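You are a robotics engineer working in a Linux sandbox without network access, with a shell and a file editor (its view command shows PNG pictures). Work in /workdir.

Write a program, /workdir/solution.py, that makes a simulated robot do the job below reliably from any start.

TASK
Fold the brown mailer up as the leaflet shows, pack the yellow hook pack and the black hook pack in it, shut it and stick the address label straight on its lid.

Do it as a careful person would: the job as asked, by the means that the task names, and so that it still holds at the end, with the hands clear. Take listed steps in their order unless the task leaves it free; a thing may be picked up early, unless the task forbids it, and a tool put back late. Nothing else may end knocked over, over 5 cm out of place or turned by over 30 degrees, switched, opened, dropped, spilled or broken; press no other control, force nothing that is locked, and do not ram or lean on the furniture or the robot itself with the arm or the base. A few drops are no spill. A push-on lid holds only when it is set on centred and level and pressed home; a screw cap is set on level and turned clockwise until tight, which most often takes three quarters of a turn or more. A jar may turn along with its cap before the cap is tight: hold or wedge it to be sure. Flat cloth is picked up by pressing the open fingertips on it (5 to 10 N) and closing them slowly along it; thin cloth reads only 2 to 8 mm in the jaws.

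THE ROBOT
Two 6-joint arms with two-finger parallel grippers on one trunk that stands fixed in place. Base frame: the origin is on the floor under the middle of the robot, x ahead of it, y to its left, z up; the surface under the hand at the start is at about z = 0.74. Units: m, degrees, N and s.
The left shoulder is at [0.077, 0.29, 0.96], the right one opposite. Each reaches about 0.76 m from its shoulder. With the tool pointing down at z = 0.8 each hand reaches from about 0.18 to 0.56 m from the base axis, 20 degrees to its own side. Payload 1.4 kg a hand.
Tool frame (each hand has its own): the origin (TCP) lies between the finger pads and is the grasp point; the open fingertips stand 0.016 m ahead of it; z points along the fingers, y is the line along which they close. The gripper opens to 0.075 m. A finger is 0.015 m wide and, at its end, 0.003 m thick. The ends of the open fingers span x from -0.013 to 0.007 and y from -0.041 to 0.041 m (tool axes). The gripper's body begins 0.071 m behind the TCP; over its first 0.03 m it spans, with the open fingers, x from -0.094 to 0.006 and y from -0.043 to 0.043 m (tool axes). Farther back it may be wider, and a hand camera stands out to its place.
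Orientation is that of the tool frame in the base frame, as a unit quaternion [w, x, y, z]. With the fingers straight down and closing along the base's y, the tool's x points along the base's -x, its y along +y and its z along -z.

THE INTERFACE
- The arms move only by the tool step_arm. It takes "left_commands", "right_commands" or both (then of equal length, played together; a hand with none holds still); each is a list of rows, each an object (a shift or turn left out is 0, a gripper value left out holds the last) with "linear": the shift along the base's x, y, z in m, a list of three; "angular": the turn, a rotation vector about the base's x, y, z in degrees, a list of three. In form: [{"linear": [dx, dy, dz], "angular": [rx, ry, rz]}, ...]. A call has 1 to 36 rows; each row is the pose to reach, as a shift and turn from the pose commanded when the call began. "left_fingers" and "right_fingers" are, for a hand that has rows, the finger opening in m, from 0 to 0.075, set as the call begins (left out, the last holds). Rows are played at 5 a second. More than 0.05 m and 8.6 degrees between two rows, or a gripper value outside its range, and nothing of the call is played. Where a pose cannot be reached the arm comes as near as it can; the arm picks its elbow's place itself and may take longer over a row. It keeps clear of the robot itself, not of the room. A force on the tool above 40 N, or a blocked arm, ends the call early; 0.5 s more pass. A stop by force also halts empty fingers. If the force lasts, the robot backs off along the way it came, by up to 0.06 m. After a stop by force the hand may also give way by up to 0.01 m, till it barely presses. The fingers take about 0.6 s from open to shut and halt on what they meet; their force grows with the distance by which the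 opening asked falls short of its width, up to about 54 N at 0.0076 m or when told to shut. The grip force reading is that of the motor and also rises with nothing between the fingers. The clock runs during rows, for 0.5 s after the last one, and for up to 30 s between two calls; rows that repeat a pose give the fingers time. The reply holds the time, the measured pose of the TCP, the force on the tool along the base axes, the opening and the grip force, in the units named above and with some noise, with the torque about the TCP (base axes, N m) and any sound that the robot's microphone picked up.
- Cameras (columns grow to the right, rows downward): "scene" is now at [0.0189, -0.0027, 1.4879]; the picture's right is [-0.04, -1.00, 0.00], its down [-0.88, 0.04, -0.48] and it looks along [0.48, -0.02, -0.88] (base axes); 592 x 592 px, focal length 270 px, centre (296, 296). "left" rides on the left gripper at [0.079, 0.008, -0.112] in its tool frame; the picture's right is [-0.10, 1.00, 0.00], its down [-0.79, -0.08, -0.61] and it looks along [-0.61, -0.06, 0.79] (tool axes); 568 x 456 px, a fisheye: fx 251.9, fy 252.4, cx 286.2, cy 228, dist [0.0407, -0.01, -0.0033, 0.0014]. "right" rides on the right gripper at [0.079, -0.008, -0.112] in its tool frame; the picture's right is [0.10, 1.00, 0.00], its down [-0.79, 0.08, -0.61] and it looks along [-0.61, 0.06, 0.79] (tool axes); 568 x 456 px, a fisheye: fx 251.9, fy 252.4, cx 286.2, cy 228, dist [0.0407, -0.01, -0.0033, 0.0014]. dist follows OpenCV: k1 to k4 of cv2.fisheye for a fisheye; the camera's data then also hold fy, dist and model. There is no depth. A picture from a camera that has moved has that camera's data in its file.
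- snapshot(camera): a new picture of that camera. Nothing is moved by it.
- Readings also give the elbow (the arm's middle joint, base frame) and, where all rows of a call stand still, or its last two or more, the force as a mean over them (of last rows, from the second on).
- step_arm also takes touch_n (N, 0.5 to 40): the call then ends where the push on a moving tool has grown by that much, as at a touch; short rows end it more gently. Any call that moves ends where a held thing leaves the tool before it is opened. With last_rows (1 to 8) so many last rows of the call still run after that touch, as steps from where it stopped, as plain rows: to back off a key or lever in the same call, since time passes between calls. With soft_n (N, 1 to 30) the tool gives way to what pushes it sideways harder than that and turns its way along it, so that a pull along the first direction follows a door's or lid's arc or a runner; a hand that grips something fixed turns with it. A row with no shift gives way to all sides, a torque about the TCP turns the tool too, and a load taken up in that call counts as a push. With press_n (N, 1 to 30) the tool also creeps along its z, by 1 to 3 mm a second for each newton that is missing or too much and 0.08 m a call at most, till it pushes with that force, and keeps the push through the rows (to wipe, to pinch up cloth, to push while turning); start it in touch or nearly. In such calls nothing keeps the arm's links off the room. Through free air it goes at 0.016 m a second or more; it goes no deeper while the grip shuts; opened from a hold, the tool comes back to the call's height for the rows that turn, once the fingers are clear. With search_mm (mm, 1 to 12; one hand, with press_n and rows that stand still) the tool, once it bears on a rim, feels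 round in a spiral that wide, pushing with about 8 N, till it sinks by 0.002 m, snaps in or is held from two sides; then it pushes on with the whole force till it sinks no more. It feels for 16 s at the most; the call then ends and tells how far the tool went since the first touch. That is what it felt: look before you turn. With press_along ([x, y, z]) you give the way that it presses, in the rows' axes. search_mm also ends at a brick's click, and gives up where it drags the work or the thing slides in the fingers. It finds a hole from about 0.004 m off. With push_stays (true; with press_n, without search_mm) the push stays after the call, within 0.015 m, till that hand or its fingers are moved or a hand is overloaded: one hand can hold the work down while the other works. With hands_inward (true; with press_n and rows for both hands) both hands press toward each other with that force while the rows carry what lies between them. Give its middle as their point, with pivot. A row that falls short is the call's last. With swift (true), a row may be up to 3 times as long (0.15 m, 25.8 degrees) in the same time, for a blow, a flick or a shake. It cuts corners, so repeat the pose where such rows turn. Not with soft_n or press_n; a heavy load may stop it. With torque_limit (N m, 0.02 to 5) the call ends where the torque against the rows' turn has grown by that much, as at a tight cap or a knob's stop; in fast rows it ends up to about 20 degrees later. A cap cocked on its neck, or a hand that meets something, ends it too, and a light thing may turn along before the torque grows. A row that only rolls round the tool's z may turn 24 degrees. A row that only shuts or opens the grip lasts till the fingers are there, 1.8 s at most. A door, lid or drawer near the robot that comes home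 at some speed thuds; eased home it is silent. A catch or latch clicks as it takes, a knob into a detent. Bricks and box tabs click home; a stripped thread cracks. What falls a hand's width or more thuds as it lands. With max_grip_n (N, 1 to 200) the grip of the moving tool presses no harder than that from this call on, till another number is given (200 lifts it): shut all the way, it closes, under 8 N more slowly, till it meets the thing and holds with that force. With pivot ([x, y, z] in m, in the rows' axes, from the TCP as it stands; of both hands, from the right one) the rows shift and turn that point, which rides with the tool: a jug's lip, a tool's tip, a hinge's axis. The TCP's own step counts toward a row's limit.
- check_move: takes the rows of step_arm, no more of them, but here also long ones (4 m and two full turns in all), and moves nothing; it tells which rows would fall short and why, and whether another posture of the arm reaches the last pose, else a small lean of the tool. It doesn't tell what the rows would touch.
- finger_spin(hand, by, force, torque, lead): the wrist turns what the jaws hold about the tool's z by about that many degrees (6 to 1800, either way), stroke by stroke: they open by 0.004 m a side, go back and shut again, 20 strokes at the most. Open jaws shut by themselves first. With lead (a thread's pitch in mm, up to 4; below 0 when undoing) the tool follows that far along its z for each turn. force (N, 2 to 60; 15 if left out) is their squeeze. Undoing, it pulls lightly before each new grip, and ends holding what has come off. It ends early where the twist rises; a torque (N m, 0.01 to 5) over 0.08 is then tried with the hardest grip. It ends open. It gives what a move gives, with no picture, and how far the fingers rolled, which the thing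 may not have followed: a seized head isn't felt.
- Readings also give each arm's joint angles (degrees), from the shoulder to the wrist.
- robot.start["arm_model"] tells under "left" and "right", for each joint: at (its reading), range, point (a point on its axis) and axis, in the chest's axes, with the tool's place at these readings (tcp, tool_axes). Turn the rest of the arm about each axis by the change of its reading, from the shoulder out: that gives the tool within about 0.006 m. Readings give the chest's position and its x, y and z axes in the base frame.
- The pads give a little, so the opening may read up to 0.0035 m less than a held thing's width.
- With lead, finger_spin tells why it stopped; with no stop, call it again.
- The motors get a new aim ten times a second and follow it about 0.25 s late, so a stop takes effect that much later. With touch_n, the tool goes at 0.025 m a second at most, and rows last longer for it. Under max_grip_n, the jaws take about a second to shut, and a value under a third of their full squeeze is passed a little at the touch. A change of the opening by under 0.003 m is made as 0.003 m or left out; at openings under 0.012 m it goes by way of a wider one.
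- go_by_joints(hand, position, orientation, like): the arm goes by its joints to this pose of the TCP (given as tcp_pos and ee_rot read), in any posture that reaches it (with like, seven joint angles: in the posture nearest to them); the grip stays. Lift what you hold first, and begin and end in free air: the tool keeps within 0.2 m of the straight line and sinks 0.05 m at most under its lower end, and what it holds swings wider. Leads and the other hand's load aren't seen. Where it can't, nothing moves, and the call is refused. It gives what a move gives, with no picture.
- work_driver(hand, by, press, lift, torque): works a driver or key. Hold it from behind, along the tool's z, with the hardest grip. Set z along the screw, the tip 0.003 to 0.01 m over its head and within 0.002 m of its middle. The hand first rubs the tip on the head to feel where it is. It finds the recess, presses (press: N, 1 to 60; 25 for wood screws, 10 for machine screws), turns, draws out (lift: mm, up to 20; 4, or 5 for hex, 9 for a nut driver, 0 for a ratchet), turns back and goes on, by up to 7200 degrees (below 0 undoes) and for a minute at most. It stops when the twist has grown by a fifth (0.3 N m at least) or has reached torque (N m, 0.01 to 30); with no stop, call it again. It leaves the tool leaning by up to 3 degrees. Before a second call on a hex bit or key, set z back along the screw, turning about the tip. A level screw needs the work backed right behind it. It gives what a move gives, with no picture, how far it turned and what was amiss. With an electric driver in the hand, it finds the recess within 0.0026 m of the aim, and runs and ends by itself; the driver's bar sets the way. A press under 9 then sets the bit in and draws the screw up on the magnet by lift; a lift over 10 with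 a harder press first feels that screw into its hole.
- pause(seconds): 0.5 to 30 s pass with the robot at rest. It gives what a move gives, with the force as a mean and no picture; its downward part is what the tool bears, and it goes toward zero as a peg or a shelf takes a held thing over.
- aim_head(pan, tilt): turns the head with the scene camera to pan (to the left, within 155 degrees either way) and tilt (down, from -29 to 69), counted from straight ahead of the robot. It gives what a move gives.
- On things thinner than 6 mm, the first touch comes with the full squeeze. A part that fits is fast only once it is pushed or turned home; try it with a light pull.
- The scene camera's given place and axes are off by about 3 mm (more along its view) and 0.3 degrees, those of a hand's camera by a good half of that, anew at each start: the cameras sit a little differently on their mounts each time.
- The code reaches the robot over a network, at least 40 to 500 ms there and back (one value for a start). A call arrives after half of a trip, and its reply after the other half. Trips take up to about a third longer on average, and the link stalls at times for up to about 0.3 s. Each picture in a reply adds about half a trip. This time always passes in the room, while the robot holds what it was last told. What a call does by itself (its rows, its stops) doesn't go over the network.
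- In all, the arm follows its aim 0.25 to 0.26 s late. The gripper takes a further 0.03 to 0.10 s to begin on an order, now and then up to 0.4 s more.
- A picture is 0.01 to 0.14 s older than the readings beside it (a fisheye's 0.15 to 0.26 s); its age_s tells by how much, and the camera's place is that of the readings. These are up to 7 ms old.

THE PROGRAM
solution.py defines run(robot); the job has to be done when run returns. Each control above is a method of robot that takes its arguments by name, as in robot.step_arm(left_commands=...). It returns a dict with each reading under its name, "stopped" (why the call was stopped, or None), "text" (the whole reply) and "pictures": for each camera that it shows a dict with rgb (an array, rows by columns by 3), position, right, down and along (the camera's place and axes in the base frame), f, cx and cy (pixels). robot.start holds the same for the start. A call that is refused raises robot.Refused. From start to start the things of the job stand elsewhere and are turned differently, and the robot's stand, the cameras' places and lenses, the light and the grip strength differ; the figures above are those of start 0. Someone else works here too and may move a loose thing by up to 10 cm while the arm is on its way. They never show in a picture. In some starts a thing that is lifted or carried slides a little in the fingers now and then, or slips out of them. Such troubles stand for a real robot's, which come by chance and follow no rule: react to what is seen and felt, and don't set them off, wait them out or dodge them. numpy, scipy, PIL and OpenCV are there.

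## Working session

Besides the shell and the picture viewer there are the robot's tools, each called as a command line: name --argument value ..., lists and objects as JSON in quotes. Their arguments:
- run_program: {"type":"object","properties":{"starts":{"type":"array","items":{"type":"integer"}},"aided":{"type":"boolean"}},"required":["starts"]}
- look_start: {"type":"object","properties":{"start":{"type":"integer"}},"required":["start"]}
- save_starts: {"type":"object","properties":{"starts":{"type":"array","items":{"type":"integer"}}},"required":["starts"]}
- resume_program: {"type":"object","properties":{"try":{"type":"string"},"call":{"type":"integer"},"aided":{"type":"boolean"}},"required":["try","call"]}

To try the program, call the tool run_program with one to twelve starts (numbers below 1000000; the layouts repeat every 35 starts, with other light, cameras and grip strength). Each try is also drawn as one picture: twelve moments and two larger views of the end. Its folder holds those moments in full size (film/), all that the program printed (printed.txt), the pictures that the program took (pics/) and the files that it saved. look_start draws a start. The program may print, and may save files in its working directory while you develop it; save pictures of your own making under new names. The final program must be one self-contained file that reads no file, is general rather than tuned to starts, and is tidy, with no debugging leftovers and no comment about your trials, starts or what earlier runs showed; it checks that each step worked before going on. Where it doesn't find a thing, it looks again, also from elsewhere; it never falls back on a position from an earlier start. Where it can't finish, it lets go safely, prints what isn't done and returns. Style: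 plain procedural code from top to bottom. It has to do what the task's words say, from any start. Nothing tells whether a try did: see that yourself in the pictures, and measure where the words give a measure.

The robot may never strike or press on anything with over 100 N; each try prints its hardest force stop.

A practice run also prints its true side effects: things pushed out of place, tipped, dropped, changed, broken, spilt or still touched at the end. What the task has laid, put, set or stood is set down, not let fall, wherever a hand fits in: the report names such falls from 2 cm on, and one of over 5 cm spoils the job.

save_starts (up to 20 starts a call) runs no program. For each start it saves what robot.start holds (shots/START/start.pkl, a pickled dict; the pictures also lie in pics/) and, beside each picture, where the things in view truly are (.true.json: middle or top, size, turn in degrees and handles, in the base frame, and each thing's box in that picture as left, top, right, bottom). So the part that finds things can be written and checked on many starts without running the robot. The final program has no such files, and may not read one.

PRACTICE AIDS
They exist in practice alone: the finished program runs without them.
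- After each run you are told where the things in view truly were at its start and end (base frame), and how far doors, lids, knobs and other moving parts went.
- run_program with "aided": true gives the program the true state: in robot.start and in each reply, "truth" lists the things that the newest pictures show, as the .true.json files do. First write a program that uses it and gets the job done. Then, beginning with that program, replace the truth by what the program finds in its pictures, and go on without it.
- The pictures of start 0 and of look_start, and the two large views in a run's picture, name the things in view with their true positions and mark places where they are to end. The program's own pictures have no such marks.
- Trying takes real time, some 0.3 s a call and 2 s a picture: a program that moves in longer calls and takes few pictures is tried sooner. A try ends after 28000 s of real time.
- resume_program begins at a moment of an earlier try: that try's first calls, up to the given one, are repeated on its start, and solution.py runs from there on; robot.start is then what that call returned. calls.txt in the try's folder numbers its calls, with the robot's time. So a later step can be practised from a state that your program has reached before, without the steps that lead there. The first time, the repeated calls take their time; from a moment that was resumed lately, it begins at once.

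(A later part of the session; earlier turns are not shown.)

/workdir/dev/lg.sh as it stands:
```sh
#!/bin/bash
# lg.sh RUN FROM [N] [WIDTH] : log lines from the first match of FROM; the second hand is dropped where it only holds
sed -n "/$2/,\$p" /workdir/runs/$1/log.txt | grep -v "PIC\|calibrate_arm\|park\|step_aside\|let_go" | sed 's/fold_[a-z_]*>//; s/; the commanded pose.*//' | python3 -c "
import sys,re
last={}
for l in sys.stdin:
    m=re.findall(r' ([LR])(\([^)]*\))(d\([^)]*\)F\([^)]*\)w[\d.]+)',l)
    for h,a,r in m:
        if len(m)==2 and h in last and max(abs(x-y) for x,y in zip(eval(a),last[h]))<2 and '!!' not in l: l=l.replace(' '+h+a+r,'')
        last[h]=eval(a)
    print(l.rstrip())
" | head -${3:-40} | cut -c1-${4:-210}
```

run_program --starts '[3,7,9,26,31,19]' --aided true

```text
start 3: the program ran to its end; ended at 576 s after 305 calls; force stops 0; side effects: none; picture: runs/102_start3/film.png
truly, at the start (base frame, m): brown mailer middle [0.372, 0.139, 0.741], turned -87.0 degrees; hook pack middle [0.673, 0.357, 0.749], turned -72.0 degrees; brown mailer inside top [0.376, 0.14, 0.743], turned -87.0 degrees; hook pack middle [0.563, 0.449, 0.749], turned 26.0 degrees; address label middle [0.433, -0.264, 0.815], turned -69.0 degrees; brown mailer left wall top middle [0.365, 0.292, 0.741], turned to 0.0 degrees (shut 90.0, open 0.0); brown mailer right front ear middle [0.291, 0.026, 0.741], turned to -0.0 degrees (shut 90.0, open 0.0); brown mailer left inner wall middle [0.363, 0.325, 0.741], turned to 0.0 degrees (shut 90.0, open 0.0); brown mailer left outer wall middle [0.366, 0.258, 0.741], turned to -0.0 degrees (shut 90.0, open 0.0); brown mailer left front ear middle [0.281, 0.245, 0.741], turned to -0.0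 degrees (shut 90.0, open 0.0); brown mailer right wall top middle [0.379, -0.013, 0.741], turned to 0.0 degrees (shut 90.0, open 0.0); brown mailer right inner wall middle [0.381, -0.047, 0.741], turned to 0.0 degrees (shut 90.0, open 0.0); brown mailer right outer wall middle [0.377, 0.02, 0.741], turned to -0.0 degrees (shut 90.0, open 0.0); brown mailer left back ear middle [0.452, 0.253, 0.741], turned to 0.0 degrees (shut 90.0, open 0.0); brown mailer front wall middle [0.285, 0.135, 0.741], turned to -0.0 degrees (shut 90.0, open 0.0); brown mailer right back ear middle [0.463, 0.034, 0.741], turned to 0.0 degrees (shut 90.0, open 0.0)
truly, at the end (base frame, m): brown mailer middle [0.404, 0.007, 0.741], turned -81.0 degrees; hook pack middle [0.396, 0.156, 0.749], turned 10.0 degrees; brown mailer inside top [0.408, 0.008, 0.743], turned -81.0 degrees; hook pack middle [0.563, 0.449, 0.749], turned 26.0 degrees; address label middle [0.433, -0.264, 0.815], turned -69.0 degrees; door lever middle [0.139, 0.564, 1.021], turned to -0.0 degrees (shut 0.0, open 40.0); brown mailer left lid wing middle [0.439, 0.114, 0.858], turned to 8.7 degrees (shut 90.0, open 0.0); brown mailer tuck flap middle [0.458, 0.016, 0.939], turned to 0.0 degrees (shut 90.0, open 0.0)
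truly, parts that move: brown mailer left wall top turns from 90 (shut) to 0 (open) degrees: 0 at the start, 0 to 83.6 on the way, 82.9 at the end; brown mailer right front ear turns from 90 (shut) to 0 (open) degrees: -0 at the start, -0 to 163.8 on the way, 89.5 at the end; brown mailer left inner wall turns from 90 (shut) to 0 (open) degrees: 0 at the start, 0 to 112.1 on the way, 96.4 at the end; brown mailer left outer wall turns from 90 (shut) to 0 (open) degrees: -0 at the start, -0.5 to 90.4 on the way, 89.6 at the end; brown mailer left front ear turns from 90 (shut) to 0 (open) degrees: -0 at the start, -0 to 167.3 on the way, 89.5 at the end; brown mailer right wall top turns from 90 (shut) to 0 (open) degrees: 0 at the start, -0.3 to 98.8 on the way, 90.1 at the end; brown mailer right inner wall turns from 90 (shut) to 0 (open) degrees: 0 at the start, 0 to 110.2 on the way, 89.2 at the end; brown mailer right outer wall turns from 90 (shut) to 0 (open) degrees: -0 at the start, -0 to 90.4 on the way, 89.5 at the end
[267] put_in_pack_yellow lw=9
Setback: the yellow pack is not in the mailer.
Setback: the mailer was not found again.
Setback: the mailer was not found again.
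Setback: the mailer was not found again.
Giving up. Not done: pack the yellow hook pack, pack the black hook pack, fold the left wing, fold the right wing, fold the tuck flap, shut the lid, stick the label on.
calls 305 t=576 lw=9

start 7: the program ran to its end; ended at 763 s after 389 calls; force stops 0; side effects: none; picture: runs/102_start7/film.png
truly, at the start (base frame, m): brown mailer middle [0.339, 0.011, 0.741], turned -110.0 degrees; hook pack middle [0.362, 0.328, 0.749], turned -90.0 degrees; brown mailer inside top [0.343, 0.009, 0.743], turned -110.0 degrees; hook pack middle [0.536, 0.249, 0.749], turned -139.0 degrees; address label middle [0.555, -0.267, 0.815], turned -111.0 degrees; brown mailer left inner wall middle [0.401, 0.186, 0.741], turned to 0.0 degrees (shut 90.0, open 0.0); brown mailer left wall top middle [0.39, 0.155, 0.741], turned to 0.0 degrees (shut 90.0, open 0.0); brown mailer left front ear middle [0.295, 0.143, 0.741], turned to -0.0 degrees (shut 90.0, open 0.0); brown mailer left outer wall middle [0.379, 0.123, 0.741], turned to -0.0 degrees (shut 90.0, open 0.0); brown mailer right outer wall middle [0.299, -0.101, 0.741], turned to -0.0 degrees (shut 90.0, open 0.0); brown mailer right wall top middle [0.287, -0.133, 0.741], turned to 0.0 degrees (shut 90.0, open 0.0); brown mailer right inner wall middle [0.276, -0.165, 0.741], turned to 0.0 degrees (shut 90.0, open 0.0); brown mailer right back ear middle [0.383, -0.122, 0.741], turned to 0.0 degrees (shut 90.0, open 0.0); brown mailer right front ear middle [0.221, -0.064, 0.741], turned to -0.0 degrees (shut 90.0, open 0.0); brown mailer left back ear middle [0.456, 0.085, 0.741], turned to 0.0 degrees (shut 90.0, open 0.0); brown mailer back wall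 middle [0.421, -0.019, 0.741], turned to -0.0 degrees (shut 90.0, open 0.0)
truly, at the end (base frame, m): brown mailer inside top [0.395, 0.034, 0.743], turned -94.0 degrees; address label middle [0.39, 0.015, 0.802], turned -94.0 degrees; door lever middle [0.089, 0.464, 1.021], turned to -0.0 degrees (shut 0.0, open 40.0); brown mailer left wall top middle [0.397, 0.119, 0.803], turned to 85.6 degrees (shut 90.0, open 0.0)
truly, parts that move: brown mailer left inner wall turns from 90 (shut) to 0 (open) degrees: 0 at the start, 0 to 111.2 on the way, 93.7 at the end; brown mailer left wall top turns from 90 (shut) to 0 (open) degrees: 0 at the start, 0 to 91 on the way, 85.6 at the end; brown mailer left front ear turns from 90 (shut) to 0 (open) degrees: -0 at the start, -0 to 172 on the way, 89.5 at the end; brown mailer left outer wall turns from 90 (shut) to 0 (open) degrees: -0 at the start, -0 to 90.4 on the way, 89.6 at the end; brown mailer right outer wall turns from 90 (shut) to 0 (open) degrees: -0 at the start, -0 to 90.4 on the way, 89.6 at the end; brown mailer right wall top turns from 90 (shut) to 0 (open) degrees: 0 at the start, -0.5 to 98.1 on the way, 93.3 at the end; brown mailer right inner wall turns from 90 (shut) to 0 (open) degrees: 0 at the start, 0 to 104.4 on the way, 86 at the end; brown mailer right back ear turns from 90 (shut) to 0 (open) degrees: 0 at the start, -23.5 to 171.9 on the way, 89.5 at the end
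calls 389 t=763 lt=86

start 9: the program ran to its end; ended at 992 s after 423 calls; force stops 0; side effects: none; picture: runs/102_start9/film.png
truly, at the start (base frame, m): brown mailer middle [0.455, -0.007, 0.741], turned -69.0 degrees; hook pack middle [0.431, 0.382, 0.749], turned -49.0 degrees; brown mailer inside top [0.459, -0.005, 0.743], turned -69.0 degrees; hook pack middle [0.652, 0.26, 0.749], turned -69.0 degrees; address label middle [0.483, -0.344, 0.815], turned -80.0 degrees; brown mailer front wall middle [0.374, -0.038, 0.741], turned to 0.0 degrees (shut 90.0, open 0.0); brown mailer right front ear middle [0.416, -0.14, 0.741], turned to -0.0 degrees (shut 90.0, open 0.0); brown mailer left inner wall middle [0.387, 0.167, 0.741], turned to 0.0 degrees (shut 90.0, open 0.0); brown mailer left front ear middle [0.335, 0.064, 0.741], turned to -0.0 degrees (shut 90.0, open 0.0); brown mailer left wall top middle [0.399, 0.136, 0.741], turned to 0.0 degrees (shut 90.0, open 0.0); brown mailer left outer wall middle [0.412, 0.104, 0.741], turned to -0.0 degrees (shut 90.0, open 0.0); brown mailer right outer wall middle [0.499, -0.117, 0.741], turned to -0.0 degrees (shut 90.0, open 0.0); brown mailer right wall top middle [0.511, -0.149, 0.741], turned to 0.0 degrees (shut 90.0, open 0.0); brown mailer right inner wall middle [0.523, -0.18, 0.741], turned to 0.0 degrees (shut 90.0, open 0.0); brown mailer left back ear middle [0.495, 0.127, 0.741], turned to 0.0 degrees (shut 90.0, open 0.0); brown mailer back wall middle [0.536, 0.025, 0.741], turned to -0.0 degrees (shut 90.0, open 0.0)
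truly, at the end (base frame, m): brown mailer inside top [0.395, 0.013, 0.743], turned -95.0 degrees; address label middle [0.387, -0.006, 0.802], turned -94.0 degrees; door lever middle [0.189, 0.464, 1.021], turned to -0.0 degrees (shut 0.0, open 40.0)
truly, parts that move: brown mailer front wall turns from 90 (shut) to 0 (open) degrees: 0 at the start, 0 to 95.7 on the way, 89.3 at the end; brown mailer right front ear turns from 90 (shut) to 0 (open) degrees: -0 at the start, -0 to 158.9 on the way, 89.5 at the end; brown mailer left inner wall turns from 90 (shut) to 0 (open) degrees: 0 at the start, 0 to 110.1 on the way, 86.4 at the end; brown mailer left front ear turns from 90 (shut) to 0 (open) degrees: -0 at the start, -0 to 172 on the way, 89.5 at the end; brown mailer left wall top turns from 90 (shut) to 0 (open) degrees: 0 at the start, 0 to 94.1 on the way, 92.9 at the end; brown mailer left outer wall turns from 90 (shut) to 0 (open) degrees: -0 at the start, -0.1 to 90.5 on the way, 89.6 at the end; brown mailer right outer wall turns from 90 (shut) to 0 (open) degrees: -0 at the start, -0 to 90.4 on the way, 89.6 at the end; brown mailer right wall top turns from 90 (shut) to 0 (open) degrees: 0 at the start, -0.4 to 98 on the way, 91.7 at the end
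calls 423 t=991

start 26: the program ran to its end; ended at 265 s after 118 calls; force stops 0; side effects: sample box is still touched; picture: runs/102_start26/film.png
truly, at the start (base frame, m): brown mailer middle [0.315, 0.178, 0.741], turned -107.0 degrees; hook pack middle [0.556, 0.42, 0.749], turned 167.0 degrees; brown mailer inside top [0.319, 0.177, 0.743], turned -107.0 degrees; hook pack middle [0.528, 0.318, 0.749], turned -173.0 degrees; address label middle [0.538, -0.2, 0.815], turned -118.0 degrees; brown mailer right inner wall middle [0.261, 0.0, 0.741], turned to 0.0 degrees (shut 90.0, open 0.0); brown mailer right wall top middle [0.271, 0.032, 0.741], turned to 0.0 degrees (shut 90.0, open 0.0); brown mailer right outer wall middle [0.28, 0.064, 0.741], turned to -0.0 degrees (shut 90.0, open 0.0); brown mailer right back ear middle [0.365, 0.048, 0.741], turned to 0.0 degrees (shut 90.0, open 0.0); brown mailer right front ear middle [0.201, 0.098, 0.741], turned to -0.0 degrees (shut 90.0, open 0.0); brown mailer right lid wing middle [0.452, 0.032, 0.741], turned to 0.0 degrees (shut 90.0, open 0.0); brown mailer back wall middle [0.398, 0.152, 0.741], turned to -0.0 degrees (shut 90.0, open 0.0); brown mailer left front ear middle [0.265, 0.308, 0.741], turned to -0.0 degrees (shut 90.0, open 0.0); brown mailer front wall middle [0.232, 0.203, 0.741], turned to 0.0 degrees (shut 90.0, open 0.0); brown mailer left outer wall middle [0.35, 0.292, 0.741], turned to -0.0 degrees (shut 90.0, open 0.0); brown mailer left wall top middle [0.359, 0.324, 0.741], turned to 0.0 degrees (shut 90.0, open 0.0)
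truly, at the end (base frame, m): brown mailer middle [0.33, 0.097, 0.741], turned -78.0 degrees; hook pack middle [0.556, 0.42, 0.749], turned 167.0 degrees; brown mailer inside top [0.334, 0.098, 0.743], turned -78.0 degrees; hook pack middle [0.528, 0.318, 0.749], turned -173.0 degrees; address label middle [0.538, -0.2, 0.815], turned -118.0 degrees; brown mailer front wall middle [0.247, 0.08, 0.751], turned to 18.3 degrees (shut 90.0, open 0.0); brown mailer back wall middle [0.416, 0.115, 0.741], turned to 0.0 degrees (shut 90.0, open 0.0); brown mailer left back ear middle [0.392, 0.222, 0.742], turned to 0.0 degrees (shut 90.0, open 0.0); brown mailer left outer wall middle [0.307, 0.214, 0.742], turned to 0.0 degrees (shut 90.0, open 0.0); brown mailer right front ear middle [0.273, -0.024, 0.761], turned to 25.2 degrees (shut 90.0, open 0.0); brown mailer left wall top middle [0.3, 0.247, 0.742], turned to 0.1 degrees (shut 90.0, open 0.0); brown mailer left lid wing middle [0.48, 0.229, 0.742], turned to 0.0 degrees (shut 90.0, open 0.0); brown mailer lid middle [0.499, 0.132, 0.741], turned to -0.0 degrees (shut 90.0, open 0.0); brown mailer left front ear middle [0.226, 0.188, 0.751], turned to 0.0 degrees (shut 90.0, open 0.0); brown mailer left inner wall middle [0.293, 0.28, 0.742], turned to -0.0 degrees (shut 90.0, open 0.0); brown mailer right outer wall middle [0.354, -0.019, 0.742], turned to 0.0 degrees (shut 90.0, open 0.0)
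truly, parts that move: brown mailer right inner wall turns from 90 (shut) to 0 (open) degrees: 0 at the start, 0 to 0 on the way, -0 at the end; brown mailer right wall top turns from 90 (shut) to 0 (open) degrees: 0 at the start, 0 to 0.1 on the way, 0.1 at the end; brown mailer right outer wall turns from 90 (shut) to 0 (open) degrees: -0 at the start, -0 to 0.1 on the way, 0 at the end; brown mailer right back ear turns from 90 (shut) to 0 (open) degrees: 0 at the start, 0 to 0 on the way, 0 at the end; brown mailer right front ear turns from 90 (shut) to 0 (open) degrees: -0 at the start, -0 to 49 on the way, 25.2 at the end; brown mailer right lid wing turns from 90 (shut) to 0 (open) degrees: 0 at the start, 0 to 0 on the way, 0 at the end; brown mailer back wall turns from 90 (shut) to 0 (open) degrees: -0 at the start, -0 to -0 on the way, 0 at the end; brown mailer left front ear turns from 90 (shut) to 0 (open) degrees: -0 at the start, -0 to -0 on the way, 0 at the end
[83] fold_front_wall F=18 rfe=25
Setback: a move was cut short: the pose is out of reach.
[100] fold_front_wall F=18 rfe=25
Setback: a move was cut short: the pose is out of reach.
[117] fold_front_wall F=18 rfe=25
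Failed('a move was cut short: the pose is out of reach')
calls 118 t=264 F=18 rfe=25

start 31: the program ran to its end; ended at 853 s after 424 calls; force stops 0; side effects: none; picture: runs/102_start31/film.png
truly, at the start (base frame, m): brown mailer middle [0.286, 0.006, 0.741], turned -82.0 degrees; hook pack middle [0.355, 0.332, 0.749], turned 17.0 degrees; brown mailer inside top [0.29, 0.006, 0.743], turned -82.0 degrees; hook pack middle [0.572, 0.168, 0.749], turned 81.0 degrees; address label middle [0.501, -0.338, 0.815], turned -86.0 degrees; brown mailer right outer wall middle [0.303, -0.112, 0.741], turned to -0.0 degrees (shut 90.0, open 0.0); brown mailer right wall top middle [0.308, -0.146, 0.741], turned to 0.0 degrees (shut 90.0, open 0.0); brown mailer right back ear middle [0.386, -0.091, 0.741], turned to 0.0 degrees (shut 90.0, open 0.0); brown mailer left back ear middle [0.355, 0.127, 0.741], turned to 0.0 degrees (shut 90.0, open 0.0); brown mailer left inner wall middle [0.259, 0.19, 0.741], turned to 0.0 degrees (shut 90.0, open 0.0); brown mailer right inner wall middle [0.313, -0.178, 0.741], turned to 0.0 degrees (shut 90.0, open 0.0); brown mailer left wall top middle [0.264, 0.157, 0.741], turned to 0.0 degrees (shut 90.0, open 0.0); brown mailer right front ear middle [0.217, -0.115, 0.741], turned to -0.0 degrees (shut 90.0, open 0.0); brown mailer left outer wall middle [0.269, 0.124, 0.741], turned to -0.0 degrees (shut 90.0, open 0.0); brown mailer back wall middle [0.372, 0.018, 0.741], turned to -0.0 degrees (shut 90.0, open 0.0); brown mailer left lid wing middle [0.443, 0.129, 0.741], turned to 0.0 degrees (shut 90.0, open 0.0)
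truly, at the end (base frame, m): brown mailer inside top [0.392, -0.005, 0.743], turned -97.0 degrees; address label middle [0.386, -0.02, 0.802], turned -97.0 degrees; door lever middle [0.039, 0.514, 1.021], turned to -0.0 degrees (shut 0.0, open 40.0)
truly, parts that move: brown mailer right outer wall turns from 90 (shut) to 0 (open) degrees: -0 at the start, -0 to 90.4 on the way, 89.6 at the end; brown mailer right wall top turns from 90 (shut) to 0 (open) degrees: 0 at the start, -0.4 to 99.2 on the way, 92.7 at the end; brown mailer right back ear turns from 90 (shut) to 0 (open) degrees: 0 at the start, -20.9 to 171.9 on the way, 89.5 at the end; brown mailer left back ear turns from 90 (shut) to 0 (open) degrees: 0 at the start, -20.9 to 171.9 on the way, 89.5 at the end; brown mailer left inner wall turns from 90 (shut) to 0 (open) degrees: 0 at the start, 0 to 110.8 on the way, 89 at the end; brown mailer right inner wall turns from 90 (shut) to 0 (open) degrees: 0 at the start, 0 to 110.1 on the way, 86.6 at the end; brown mailer left wall top turns from 90 (shut) to 0 (open) degrees: 0 at the start, 0 to 91.6 on the way, 90.3 at the end; brown mailer right front ear turns from 90 (shut) to 0 (open) degrees: -0 at the start, -0 to 163.3 on the way, 89.5 at the end
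calls 424 t=853

start 19: the program ran to its end; ended at 402 s after 186 calls; force stops 0; side effects: sample box right side is still touched; sample box right inner is still touched; picture: runs/102_start19/film.png
truly, at the start (base frame, m): brown mailer middle [0.53, 0.067, 0.741], turned 42.0 degrees; hook pack middle [0.52, 0.397, 0.749], turned -172.0 degrees; brown mailer inside top [0.528, 0.07, 0.743], turned 42.0 degrees; hook pack middle [0.66, 0.462, 0.749], turned 56.0 degrees; address label middle [0.5, -0.232, 0.815], turned -91.0 degrees; brown mailer tuck flap middle [0.361, 0.257, 0.741], turned to -0.0 degrees (shut 90.0, open 0.0); brown mailer left inner wall middle [0.392, -0.057, 0.741], turned to 0.0 degrees (shut 90.0, open 0.0); brown mailer lid middle [0.415, 0.196, 0.741], turned to -0.0 degrees (shut 90.0, open 0.0); brown mailer left wall top middle [0.416, -0.035, 0.741], turned to 0.0 degrees (shut 90.0, open 0.0); door lever middle [0.239, 0.514, 1.021], turned to -0.0 degrees (shut 0.0, open 40.0); brown mailer left lid wing middle [0.341, 0.13, 0.741], turned to 0.0 degrees (shut 90.0, open 0.0); brown mailer left back ear middle [0.391, 0.058, 0.741], turned to 0.0 degrees (shut 90.0, open 0.0); brown mailer right lid wing middle [0.489, 0.263, 0.741], turned to 0.0 degrees (shut 90.0, open 0.0); brown mailer left outer wall middle [0.442, -0.012, 0.741], turned to -0.0 degrees (shut 90.0, open 0.0); brown mailer back wall middle [0.472, 0.132, 0.741], turned to -0.0 degrees (shut 90.0, open 0.0); brown mailer left front ear middle [0.506, -0.07, 0.741], turned to -0.0 degrees (shut 90.0, open 0.0)
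truly, at the end (base frame, m): brown mailer middle [0.458, 0.047, 0.742], turned -88.0 degrees; hook pack middle [0.529, 0.409, 0.749], turned -177.0 degrees; brown mailer inside top [0.462, 0.048, 0.743], turned -88.0 degrees; hook pack middle [0.66, 0.462, 0.749], turned 56.0 degrees; address label middle [0.415, -0.05, 0.762], turned 30.0 degrees; brown mailer right inner wall middle [0.466, -0.139, 0.741], turned to 0.0 degrees (shut 90.0, open 0.0); brown mailer right wall top middle [0.465, -0.105, 0.741], turned to 0.0 degrees (shut 90.0, open 0.0); brown mailer right outer wall middle [0.463, -0.071, 0.741], turned to -0.0 degrees (shut 90.0, open 0.0); brown mailer right front ear middle [0.395, -0.063, 0.771], turned to 25.2 degrees (shut 90.0, open 0.0); brown mailer right back ear middle [0.543, -0.059, 0.759], turned to 0.0 degrees (shut 90.0, open 0.0); label feeder middle [0.541, -0.232, 0.777], turned -91.0 degrees; brown mailer left inner wall middle [0.45, 0.233, 0.743], turned to 0.0 degrees (shut 90.0, open 0.0); brown mailer left wall top middle [0.452, 0.2, 0.742], turned to 0.1 degrees (shut 90.0, open 0.0); brown mailer left front ear middle [0.378, 0.154, 0.764], turned to 0.0 degrees (shut 90.0, open 0.0); brown mailer left outer wall middle [0.453, 0.166, 0.742], turned to 0.7 degrees (shut 90.0, open 0.0); brown mailer front wall middle [0.382, 0.044, 0.764], turned to 49.3 degrees (shut 90.0, open 0.0)
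truly, parts that move: brown mailer tuck flap turns from 90 (shut) to 0 (open) degrees: -0 at the start, -0 to 3.2 on the way, 1.1 at the end; brown mailer left inner wall turns from 90 (shut) to 0 (open) degrees: 0 at the start, 0 to 0 on the way, 0 at the end; brown mailer lid turns from 90 (shut) to 0 (open) degrees: -0 at the start, -4.1 to 10.9 on the way, -0.3 at the end; brown mailer left wall top turns from 90 (shut) to 0 (open) degrees: 0 at the start, 0 to 0.2 on the way, 0.1 at the end; door lever turns from 0 (shut) to 40 (open) degrees: -0 at the start, -0 to -0 on the way, -0 at the end; brown mailer left lid wing turns from 90 (shut) to 0 (open) degrees: 0 at the start, 0 to 28.1 on the way, 13 at the end; brown mailer left back ear turns from 90 (shut) to 0 (open) degrees: 0 at the start, 0 to 0.6 on the way, 0.6 at the end; brown mailer right lid wing turns from 90 (shut) to 0 (open) degrees: 0 at the start, 0 to 1.1 on the way, 1.1 at the end
[135] fold_back_wall F=49 rfe=25
Setback: the left arm cannot reach its pose.
[160] fold_back_wall F=49 rfe=25
Setback: the left arm cannot reach its pose.
[185] fold_back_wall F=49 rfe=25 lo=1
Failed('the left arm cannot reach its pose')
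calls 186 t=402 F=49 rfe=25 lo=1
```

```bash
cd /workdir; F='grep -v ^time\|^left_\|^right_'; dev/lg.sh 102_start3 "===== put_in_pack_yellow" 22 200 | $F; echo; dev/lg.sh 102_start26 "raise_front_wall" 4 260 | $F; echo;  dev/lg.sh 102_start19 "raise_back_wall" 14 220 | $F; grep "track\|=====" runs/102_start19/log.txt | head -9 | cut -c1-130
```

```text
===== put_in_pack_yellow t=484 lfe=90 rfe=90 lbe=90 lo=90 lt=83 li=96 ro=90 rt=90 ri=89 lw=12 rw=1
   track 0.95 box-6,-2,-0 lid 4/1 at [394.1 184.4] 10
246 draw_pack>hop L(347,120,39)d(-1,1,2)F(-4,1,3)w0.0 |  box-6,-2,-0
247 ready_pack>draw_pack L(233,129,99)d(-1,0,-2)F(0,-0,-2)w0.0 |  box-6,-2,-0
251 seek>go L(-79,153,244)d(-1,1,-1)F(1,1,2)w0.0 |  box-27,+6,+11
254 seek>go L(38,70,244)d(-2,2,2)F(-7,3,-4)w0.0 |  box-27,+6,+11
257 take_pack>go L(189,126,97)d(-1,2,1)F(-8,-3,-2)w74.8 |  box-27,+6,+11
259 carry_in>take_pack L(190,128,7)d(1,3,0)F(1,1,2)w74.8 |  box-27,+6,+11
260 take_pack>grip L(190,128,7)d(-3,3,-3)F(-4,-1,1)w47.0 |  box-27,+6,+11
261 put_in_pack>carry_in L(-30,-31,103)d(-3,5,-4)F(-1,2,-1)w47.0 |  box-33,-185,+12
262 carry_in>put_down L(5,-31,13)d(-5,5,-4)F(1,-1,3)w47.0 | lw=9 box-22,-176,-1
263 carry_in>put_down L(5,-31,13)d(-4,4,-3)F(0,-1,1)w55.0 |  box-22,-176,-1
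264 put_in_pack>carry_in L(-30,-31,113)d(-2,3,-0)F(2,1,-4)w55.0 |  box-22,-176,-1
   track 0.18 box-30,-45,+57 lid 112/-999 at [457.6  14.3] -48
FAILED Failed('the yellow pack is not in the mailer') lw=9
268 clear_hands L(-325,99,438)d(-0,2,-1)F(0,-2,-2)w55.0 |  box-30,-45,+57
269 clear_hands>grip L(-325,99,438)d(-1,2,-1)F(0,-1,-0)w75.0 |  box-30,-45,+57
270 clear_hands L(-325,99,438)d(-1,2,-1)F(1,-1,-1)w75.0 |  box-30,-45,+57
272 clear_hands R(152,-333,438)d(0,-1,-0)F(-1,2,0)w0.0 |  box-30,-45,+57
273 clear_hands>grip R(152,-333,438)d(0,-1,-0)F(-0,-0,1)w19.9 |  box-30,-45,+57
274 clear_hands R(152,-333,438)d(0,-1,-0)F(-1,-0,1)w19.9 |  box-30,-45,+57
   track 0.15 box-24,-46,+81 lid 84/-999 at [455.1  -1.7] -72

80 raise_front_wall>hold L(48,40,3)d(-0,-3,4)F(2,-2,27)w0.0 |  box-3,+1,+1
81 raise_front_wall>hop R(-93,-25,52)d(-0,-1,-1)F(-3,-3,2)w65.9 |  box-3,+1,+1
82 raise_front_wall L(48,40,3)d(2,-4,5)F(1,0,27)w0.0 R(-45,-25,53)d(-54,-3,-13)F(1,1,1)w65.9 |  box-3,+1,+1 !! right hand out of reach, approached as far as the arm can: row 2 (row 2: the arm would meet the robot's body; short by 0.012 m and 0.0 degrees)
83 raise_front_wall L(48,40,3)d(2,-4,5)F(2,-0,26)w0.0 R(-45,-25,53)d(-54,-3,-13)F(-1,-1,2)w65.9 |  box-3,+1,+1 !! right hand out of reach, approached as far as the arm can: row 1 (row 1: the arm would meet the robot's body; short by 0.01 m and 0.0 degrees)

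135 raise_back_wall>hold R(-12,-172,3)d(5,3,8)F(-1,-1,20)w69.7 |  box-1,-2,+0
FAILED Failed('the left arm cannot reach its pose') F=49 rfe=25
136 clear_hands L(-15,211,129)d(-1,0,-1)F(-3,-0,-1)w30.1 |  box-1,-2,+0
137 clear_hands>grip L(-15,211,129)d(-0,0,-1)F(-4,0,-1)w50.1 |  box-1,-2,+0
138 clear_hands L(-27,224,176)d(-0,-1,-1)F(-0,-1,-3)w50.1 |  box-1,-2,+0
139 clear_hands L(-27,224,176)d(-1,-1,-1)F(1,-1,-2)w50.1 |  box-1,-2,+0
141 clear_hands R(-7,-168,11)d(-3,-0,-2)F(-2,-0,1)w69.7 |  box+0,-1,+0
142 clear_hands>grip R(-7,-168,11)d(-4,0,-3)F(-2,-1,1)w74.7 |  box+0,-1,+0
143 clear_hands R(-32,-193,47)d(1,2,-2)F(4,2,-3)w74.7 |  box+0,-1,+0
144 clear_hands R(-32,-193,100)d(1,2,0)F(3,1,-1)w74.7 |  box+0,-1,+0
   track 0.98 box-1,-2,+0 front 48/-999 back 41/-999 lid -3/-999 at [457.6  60.1] 2
148 pinch>hop R(-86,-71,68)d(-2,-1,-2)F(0,-0,2)w59.8 |  box-1,-2,+0
149 pinch_front_wall>pinch R(-70,-42,31)d(-1,0,-2)F(-4,-3,3)w59.8 |  box-1,-2,+0
150 pinch>grip R(-70,-42,31)d(1,3,0)F(-1,-2,1)w2.3 | F=63 box+0,-3,+0 t2
===== survey t=0 
===== fold_front_wall t=6 
92 track>track PIC scene
   track 0.97 box-0,-2,-0 front 15/-999 at [490.3 111.4] 5
101 track>track PIC scene
   track 0.98 box-1,-2,-0 front 46/-999 at [490.7 111.2] 5
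===== fold_back_wall t=249 rfe=25
115 track>track PIC scene
   track 0.92 box+0,-3,+1 at [457.2  92.2] 13
```

```bash
cd /workdir && wc -l src/*.py && cat src/b_motion.py
```

```text
  178 src/a_base.py
  228 src/b_motion.py
  182 src/c_camera.py
   95 src/d_blank.py
  204 src/e_setup.py
   99 src/f_model.py
   90 src/g_things.py
  295 src/h_fold.py
  136 src/i_walls.py
  147 src/j_packs.py
  130 src/k_lid.py
   62 src/l_label.py
   73 src/m_job.py
 1919 total

# ---------------------------------------------------------------- moving

FRICTION = vec(0.2, 0.68, 0.38, 0.33, 0.34, 0.36)
STIFFNESS = np.radians([80, 80, 80, 10, 10, 10]) / 1.17
TIP = vec(0.0015, 0, 0.016)
PLATE = vec(0.162, 0.46, 0.856)


def small(x):
    return pose(turn(x[:3]), np.asarray(x[3:6]) / 1000)


def true_pose(hand, q, error=None):
    """Where the tool really is at the read joint angles q, by the arm's calibration."""
    x = S["error"][hand] if error is None else error
    foot = pose(p=(0.06, 0.3 * SIDE[hand], 0.96))
    sag = np.zeros(6)
    frames = arm_frames(hand, q)
    weight = np.cross(frames[3][:3, 2], [0, 0, 1])
    sag[3], sag[4] = x[18] * weight @ frames[2][:3, 1], x[19] * SIDE[hand] * weight @ frames[2][:3, 0]
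    return foot @ small(x[6:12]) @ inv(foot) @ arm_frames(hand, q + x[:6] + sag)[4] @ small(x[12:18])


def motor_joints(hand, T):
    """The joint readings at which the tool really is at T, and their margin to the limits."""
    M = T
    for _ in range(3):
        q, margin = joints_for(hand, M)
        now = true_pose(hand, q)
        M = arm_frames(hand, q)[4]
        M = pose(T[:3, :3] @ now[:3, :3].T @ M[:3, :3], M[:3, 3] + T[:3, 3] - now[:3, 3])
    return joints_for(hand, M)


def wind_up(hand, q, force):
    """How far (degrees) the soft joints must be aimed past q for the fingertips to push with this force."""
    if not np.any(force):
        return np.zeros(6)
    tips = [apply(arm_frames(hand, q + step)[4], TIP) for step in np.vstack([np.zeros(6), 0.01 * np.eye(6)])]
    return (tips[1:] - tips[0]) @ force / np.radians(0.01) / STIFFNESS


def wound_up(hand, T, force):
    """The pose to command for the fingertips to push with this force at pose T."""
    q = joints_for(hand, T)[0]
    return arm_frames(hand, q + wind_up(hand, q, np.asarray(force, float)))[4]


def tool(hand):
    """The tool's pose. A part of the joints' give under a push does not show in their readings."""
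    q = joints_for(hand, read_pose(S["reply"], hand))[0]
    return true_pose(hand, q - 0.145 * wind_up(hand, q, S["push"][hand]))


def opening(hand):
    return S["reply"][hand + "_gripper_width"]


def begin(robot):
    S.update(robot=robot, reply=robot.start, clicks=0, error={h: np.zeros(20) for h in HANDS}, sights={h: [] for h in HANDS})
    S["command"], S["obstacles"] = {h: read_pose(robot.start, h) for h in HANDS}, np.zeros((0, 3))
    S["aim"] = dict(S["command"])
    S["lag"], S["doubt"] = {h: np.zeros(6) for h in HANDS}, dict.fromkeys(HANDS, 0)
    S["push"] = {h: np.zeros(3) for h in HANDS}
    S["gain"], S["head error"] = {c: np.ones(3, np.float32) for c in robot.start["pictures"]}, np.eye(4)
    S["mount"] = {h: inv(S["command"][h]) @ camera_pose(robot.start["pictures"][h]) for h in HANDS}


def play(commands, **options):
    """Sends motor poses, row by row, and keeps track of what is commanded. A call is taken up again where it ended only
    because card came free of both fingers, a row fell a little short, or a push that was meant was taken for a block."""
    blocks = 0
    while all(commands.values()):
        commands = thin_out(commands)
        rows = {hand + "_commands": [{"linear": (T[:3, 3] - S["command"][hand][:3, 3]).tolist(),
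                                      "angular": rotvec(T[:3, :3] @ S["command"][hand][:3, :3].T).tolist()} for T in poses[:36]]
                for hand, poses in commands.items()}
        reply = S["reply"] = S["robot"].step_arm(**rows, **options)
        S["clicks"] += reply["text"].count("click")
        stopped, short = reply["stopped"], re.search(r"(left|right) hand out of reach.*?row (\d+).*?short by ([\d.]+)", reply["text"])
        stop = re.search(r"row (\d+) \((left|right) hand.*(held thing|blocked;)", stopped or "")
        pushing = stop and np.any(S["push"][stop[2]]) and "leant" not in reply["text"] and blocks < 2
        harmless = stop and (stop[3] == "held thing" or pushing)
        played = int(stop[1]) - 1 if stop else int(short[2]) if short else 36
        if stopped:
            blocks += "blocked" in stopped
            S["command"] = {hand: read_pose(reply, hand) for hand in HANDS}
        else:
            S["command"].update({hand: poses[:played][-1] for hand, poses in commands.items()})
        if short and not stopped:
            S["doubt"][short[1]] += float(short[3]) + 0.0005
        if (stopped and not harmless) or (short and S["doubt"][short[1]] > 0.015):
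            for hand in HANDS if stopped else commands:
                S["lag"][hand], S["push"][hand] = np.zeros(6), np.zeros(3)
                S["aim"][hand] = tool(hand)
            raise Failed(f"a move was cut short: {stopped or 'the pose is out of reach'}")
        commands = {hand: poses[played:] for hand, poses in commands.items()}


def renew_command(hand):
    """After rows that fell short the robot's commanded pose is not known exactly: sets it anew, in free air."""
    T = S["command"][hand]
    if S["doubt"][hand] or distance(T, read_pose(S["reply"], hand)) > 0.02:
        S["reply"] = S["robot"].go_by_joints(
            hand=hand, position=T[:3, 3].tolist(), orientation=np.roll(Rotation.from_matrix(T[:3, :3]).as_quat(), 1).tolist(),
            like=S["reply"][hand + "_joint angles"])
        S["doubt"][hand] = 0


def move(paths, speed=0.15, fingers=None, rest=0, **options):
    """Moves one or both tools in step through their ways: lists of poses, or of (pose, force to push with)."""
    ways = {}
    for hand, path in paths.items():
        steps = [step if isinstance(step, tuple) else (step, np.zeros(3)) for step in (path if isinstance(path, list) else [path])]
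        ways[hand] = [(S["aim"][hand], S["push"][hand])] + [(T, np.asarray(force, float)) for T, force in steps]
    legs = max(len(way) for way in ways.values())
    ways = {h: way + [way[-1]] * (legs - len(way)) for h, way in ways.items()}
    spin = min(36, 15 + 200 * speed)
    times = [0]
    for i in range(legs - 1):
        times.append(times[-1] + 1e-4 + max(max(
            distance(way[i][0], way[i + 1][0]) / speed, angle_between(way[i][0], way[i + 1][0]) / spin,
            np.linalg.norm((way[i + 1][1] - way[i][1]) * [3, 3, 1]) / 20) for way in ways.values()))
    marks = [0]
    for b in times[1:]:
        if b - marks[-1] >= 0.15 or b == times[-1]:
            marks += list(np.linspace(marks[-1], b, 1 + int(np.ceil((b - marks[-1]) / 0.2)))[1:])
    rows = {h: [] for h in ways}
    for hand, way in ways.items():
        before = motor_joints(hand, way[0][0])[0]
        for f in np.interp(marks[1:], times, range(legs)):
            i = min(int(f), legs - 2)
            (A, a), (B, b) = way[i:i + 2]
            q, margin = motor_joints(hand, between(A, B, f - i))
            require(margin > -8, f"the {hand} arm cannot reach its pose")
            S["lag"][hand] = np.clip(S["lag"][hand] + 4 * (q - before), -FRICTION, FRICTION)
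            before = q
            q = q + S["lag"][hand] + wind_up(hand, q, a + (f - i) * (b - a))
            rows[hand].append(arm_frames(hand, np.clip(q, LIMITS[:, 0] + 1, LIMITS[:, 1] - 1))[4])
        rows[hand] += [rows[hand][-1]] * rest
    for hand, way in ways.items():
        S["aim"][hand], S["push"][hand] = way[-1]
    play(rows, **{h + "_fingers": w for h, w in (fingers or {}).items()}, **options)


def swing(hand, A, B):
    """A way from pose A to pose B through free air that the joints can follow: a list of poses."""
    straight = [between(A, B, f) for f in np.linspace(0, 1, 9)[1:]]
    a, b = motor_joints(hand, A)[0], motor_joints(hand, B)[0]
    lowest = min(apply(T, TIP)[2] for T in (A, B)) - TABLE
    by_joints = [at_least(true_pose(hand, a + f * (b - a)), lowest) for f in np.linspace(0, 1, 9)[1:-1]] + [B]
    followed = all(motor_joints(hand, T)[1] > 0 for T in straight[:-1]) and abs(a[5] - b[5]) < 150
    room = lambda way: min(ease(hand, T) for T in way)
    return straight if followed and (room(straight) > -2 or room(straight) > room(by_joints) - 2) else by_joints


def thin_out(rows):
    """Puts in rows where a step would be longer than the robot takes."""
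    out = {h: [S["command"][h]] for h in rows}
    for i in range(len(next(iter(rows.values())))):
        n = 1 + int(max(max(distance(r[i], out[h][-1]) / 0.048, angle_between(r[i], out[h][-1]) / 8.4) for h, r in rows.items()))
        for h, r in rows.items():
            out[h] += [between(out[h][-1], r[i], k / n) for k in range(1, n + 1)]
    return {h: r[1:] for h, r in out.items()}


def settle(*hands, within=0.001):
    """Takes out what friction has left between aim and place."""
    for _ in range(2):
        rows = {}
        for hand in hands:
            if distance(tool(hand), S["aim"][hand]) > within:
                aim = motor_joints(hand, S["aim"][hand])[0]
                now = joints_for(hand, read_pose(S["reply"], hand))[0]
                lead = joints_for(hand, S["command"][hand])[0] - now
                off = aim - now
                lead = np.where(np.abs(off) < 0.08, lead, np.where(lead * off > 0, lead, 0.7 * FRICTION * np.sign(off)))
                S["lag"][hand] = np.clip(lead, -1.6 * FRICTION, 1.6 * FRICTION)
                q = np.clip(aim + S["lag"][hand], LIMITS[:, 0] + 1, LIMITS[:, 1] - 1)
                rows[hand] = [arm_frames(hand, q)[4]] * 2
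        if not rows:
            return
        play(rows)


def grip(widths, rows=4, **options):
    play({h: [S["command"][h]] * rows for h in widths}, **{h + "_fingers": w for h, w in widths.items()}, **options)


def hand_pose(tip, pointing=(0, 0, -1), camera_side=(-1, 0, 0), point=TIP):
    """The tool pose that puts a point of the tool at tip, fingers along pointing, hand camera to camera_side."""
    R = facing(pointing, camera_side)
    return pose(R, np.asarray(tip, float) - R @ point)


def go(hand, T, width=None):
    """Takes a hand through free air to a pose."""
    move({hand: swing(hand, S["aim"][hand], T)}, speed=0.22, fingers=None if width is None else {hand: width})


def at_least(T, height):
    """The pose, raised if need be till the fingertips are this high above the table."""
    return raised(T, max(0, TABLE + height - apply(T, TIP)[2]))


def hop(hand, T, over=0.085, width=None):
    """Takes a hand to a pose by way of a height above the table."""
    start = at_least(S["aim"][hand], over)
    move({hand: [start] + swing(hand, start, at_least(T, over)) + [T]}, speed=0.22, fingers=None if width is None else {hand: width})


def swung(hand, T, angle):
    """A pose turned to the left about the hand's shoulder."""
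    shoulder = pose(p=(0.06, SIDE[hand] * 0.3, 0))
    return shoulder @ pose(rz(angle)) @ inv(shoulder) @ T


def parked(hand):
    s = SIDE[hand]
    return swung(hand, pose(ry(-55) @ DOWN, (0.3, s * 0.32, 1.19)), s * max(0, 1.3 * s * yaw_of(S["table"])))


def park(*hands):
    """Raises the hands out of the scene camera's view of the table."""
    move({hand: swing(hand, S["aim"][hand], parked(hand)) for hand in hands}, speed=0.22)
    for hand in hands:
        renew_command(hand)
```

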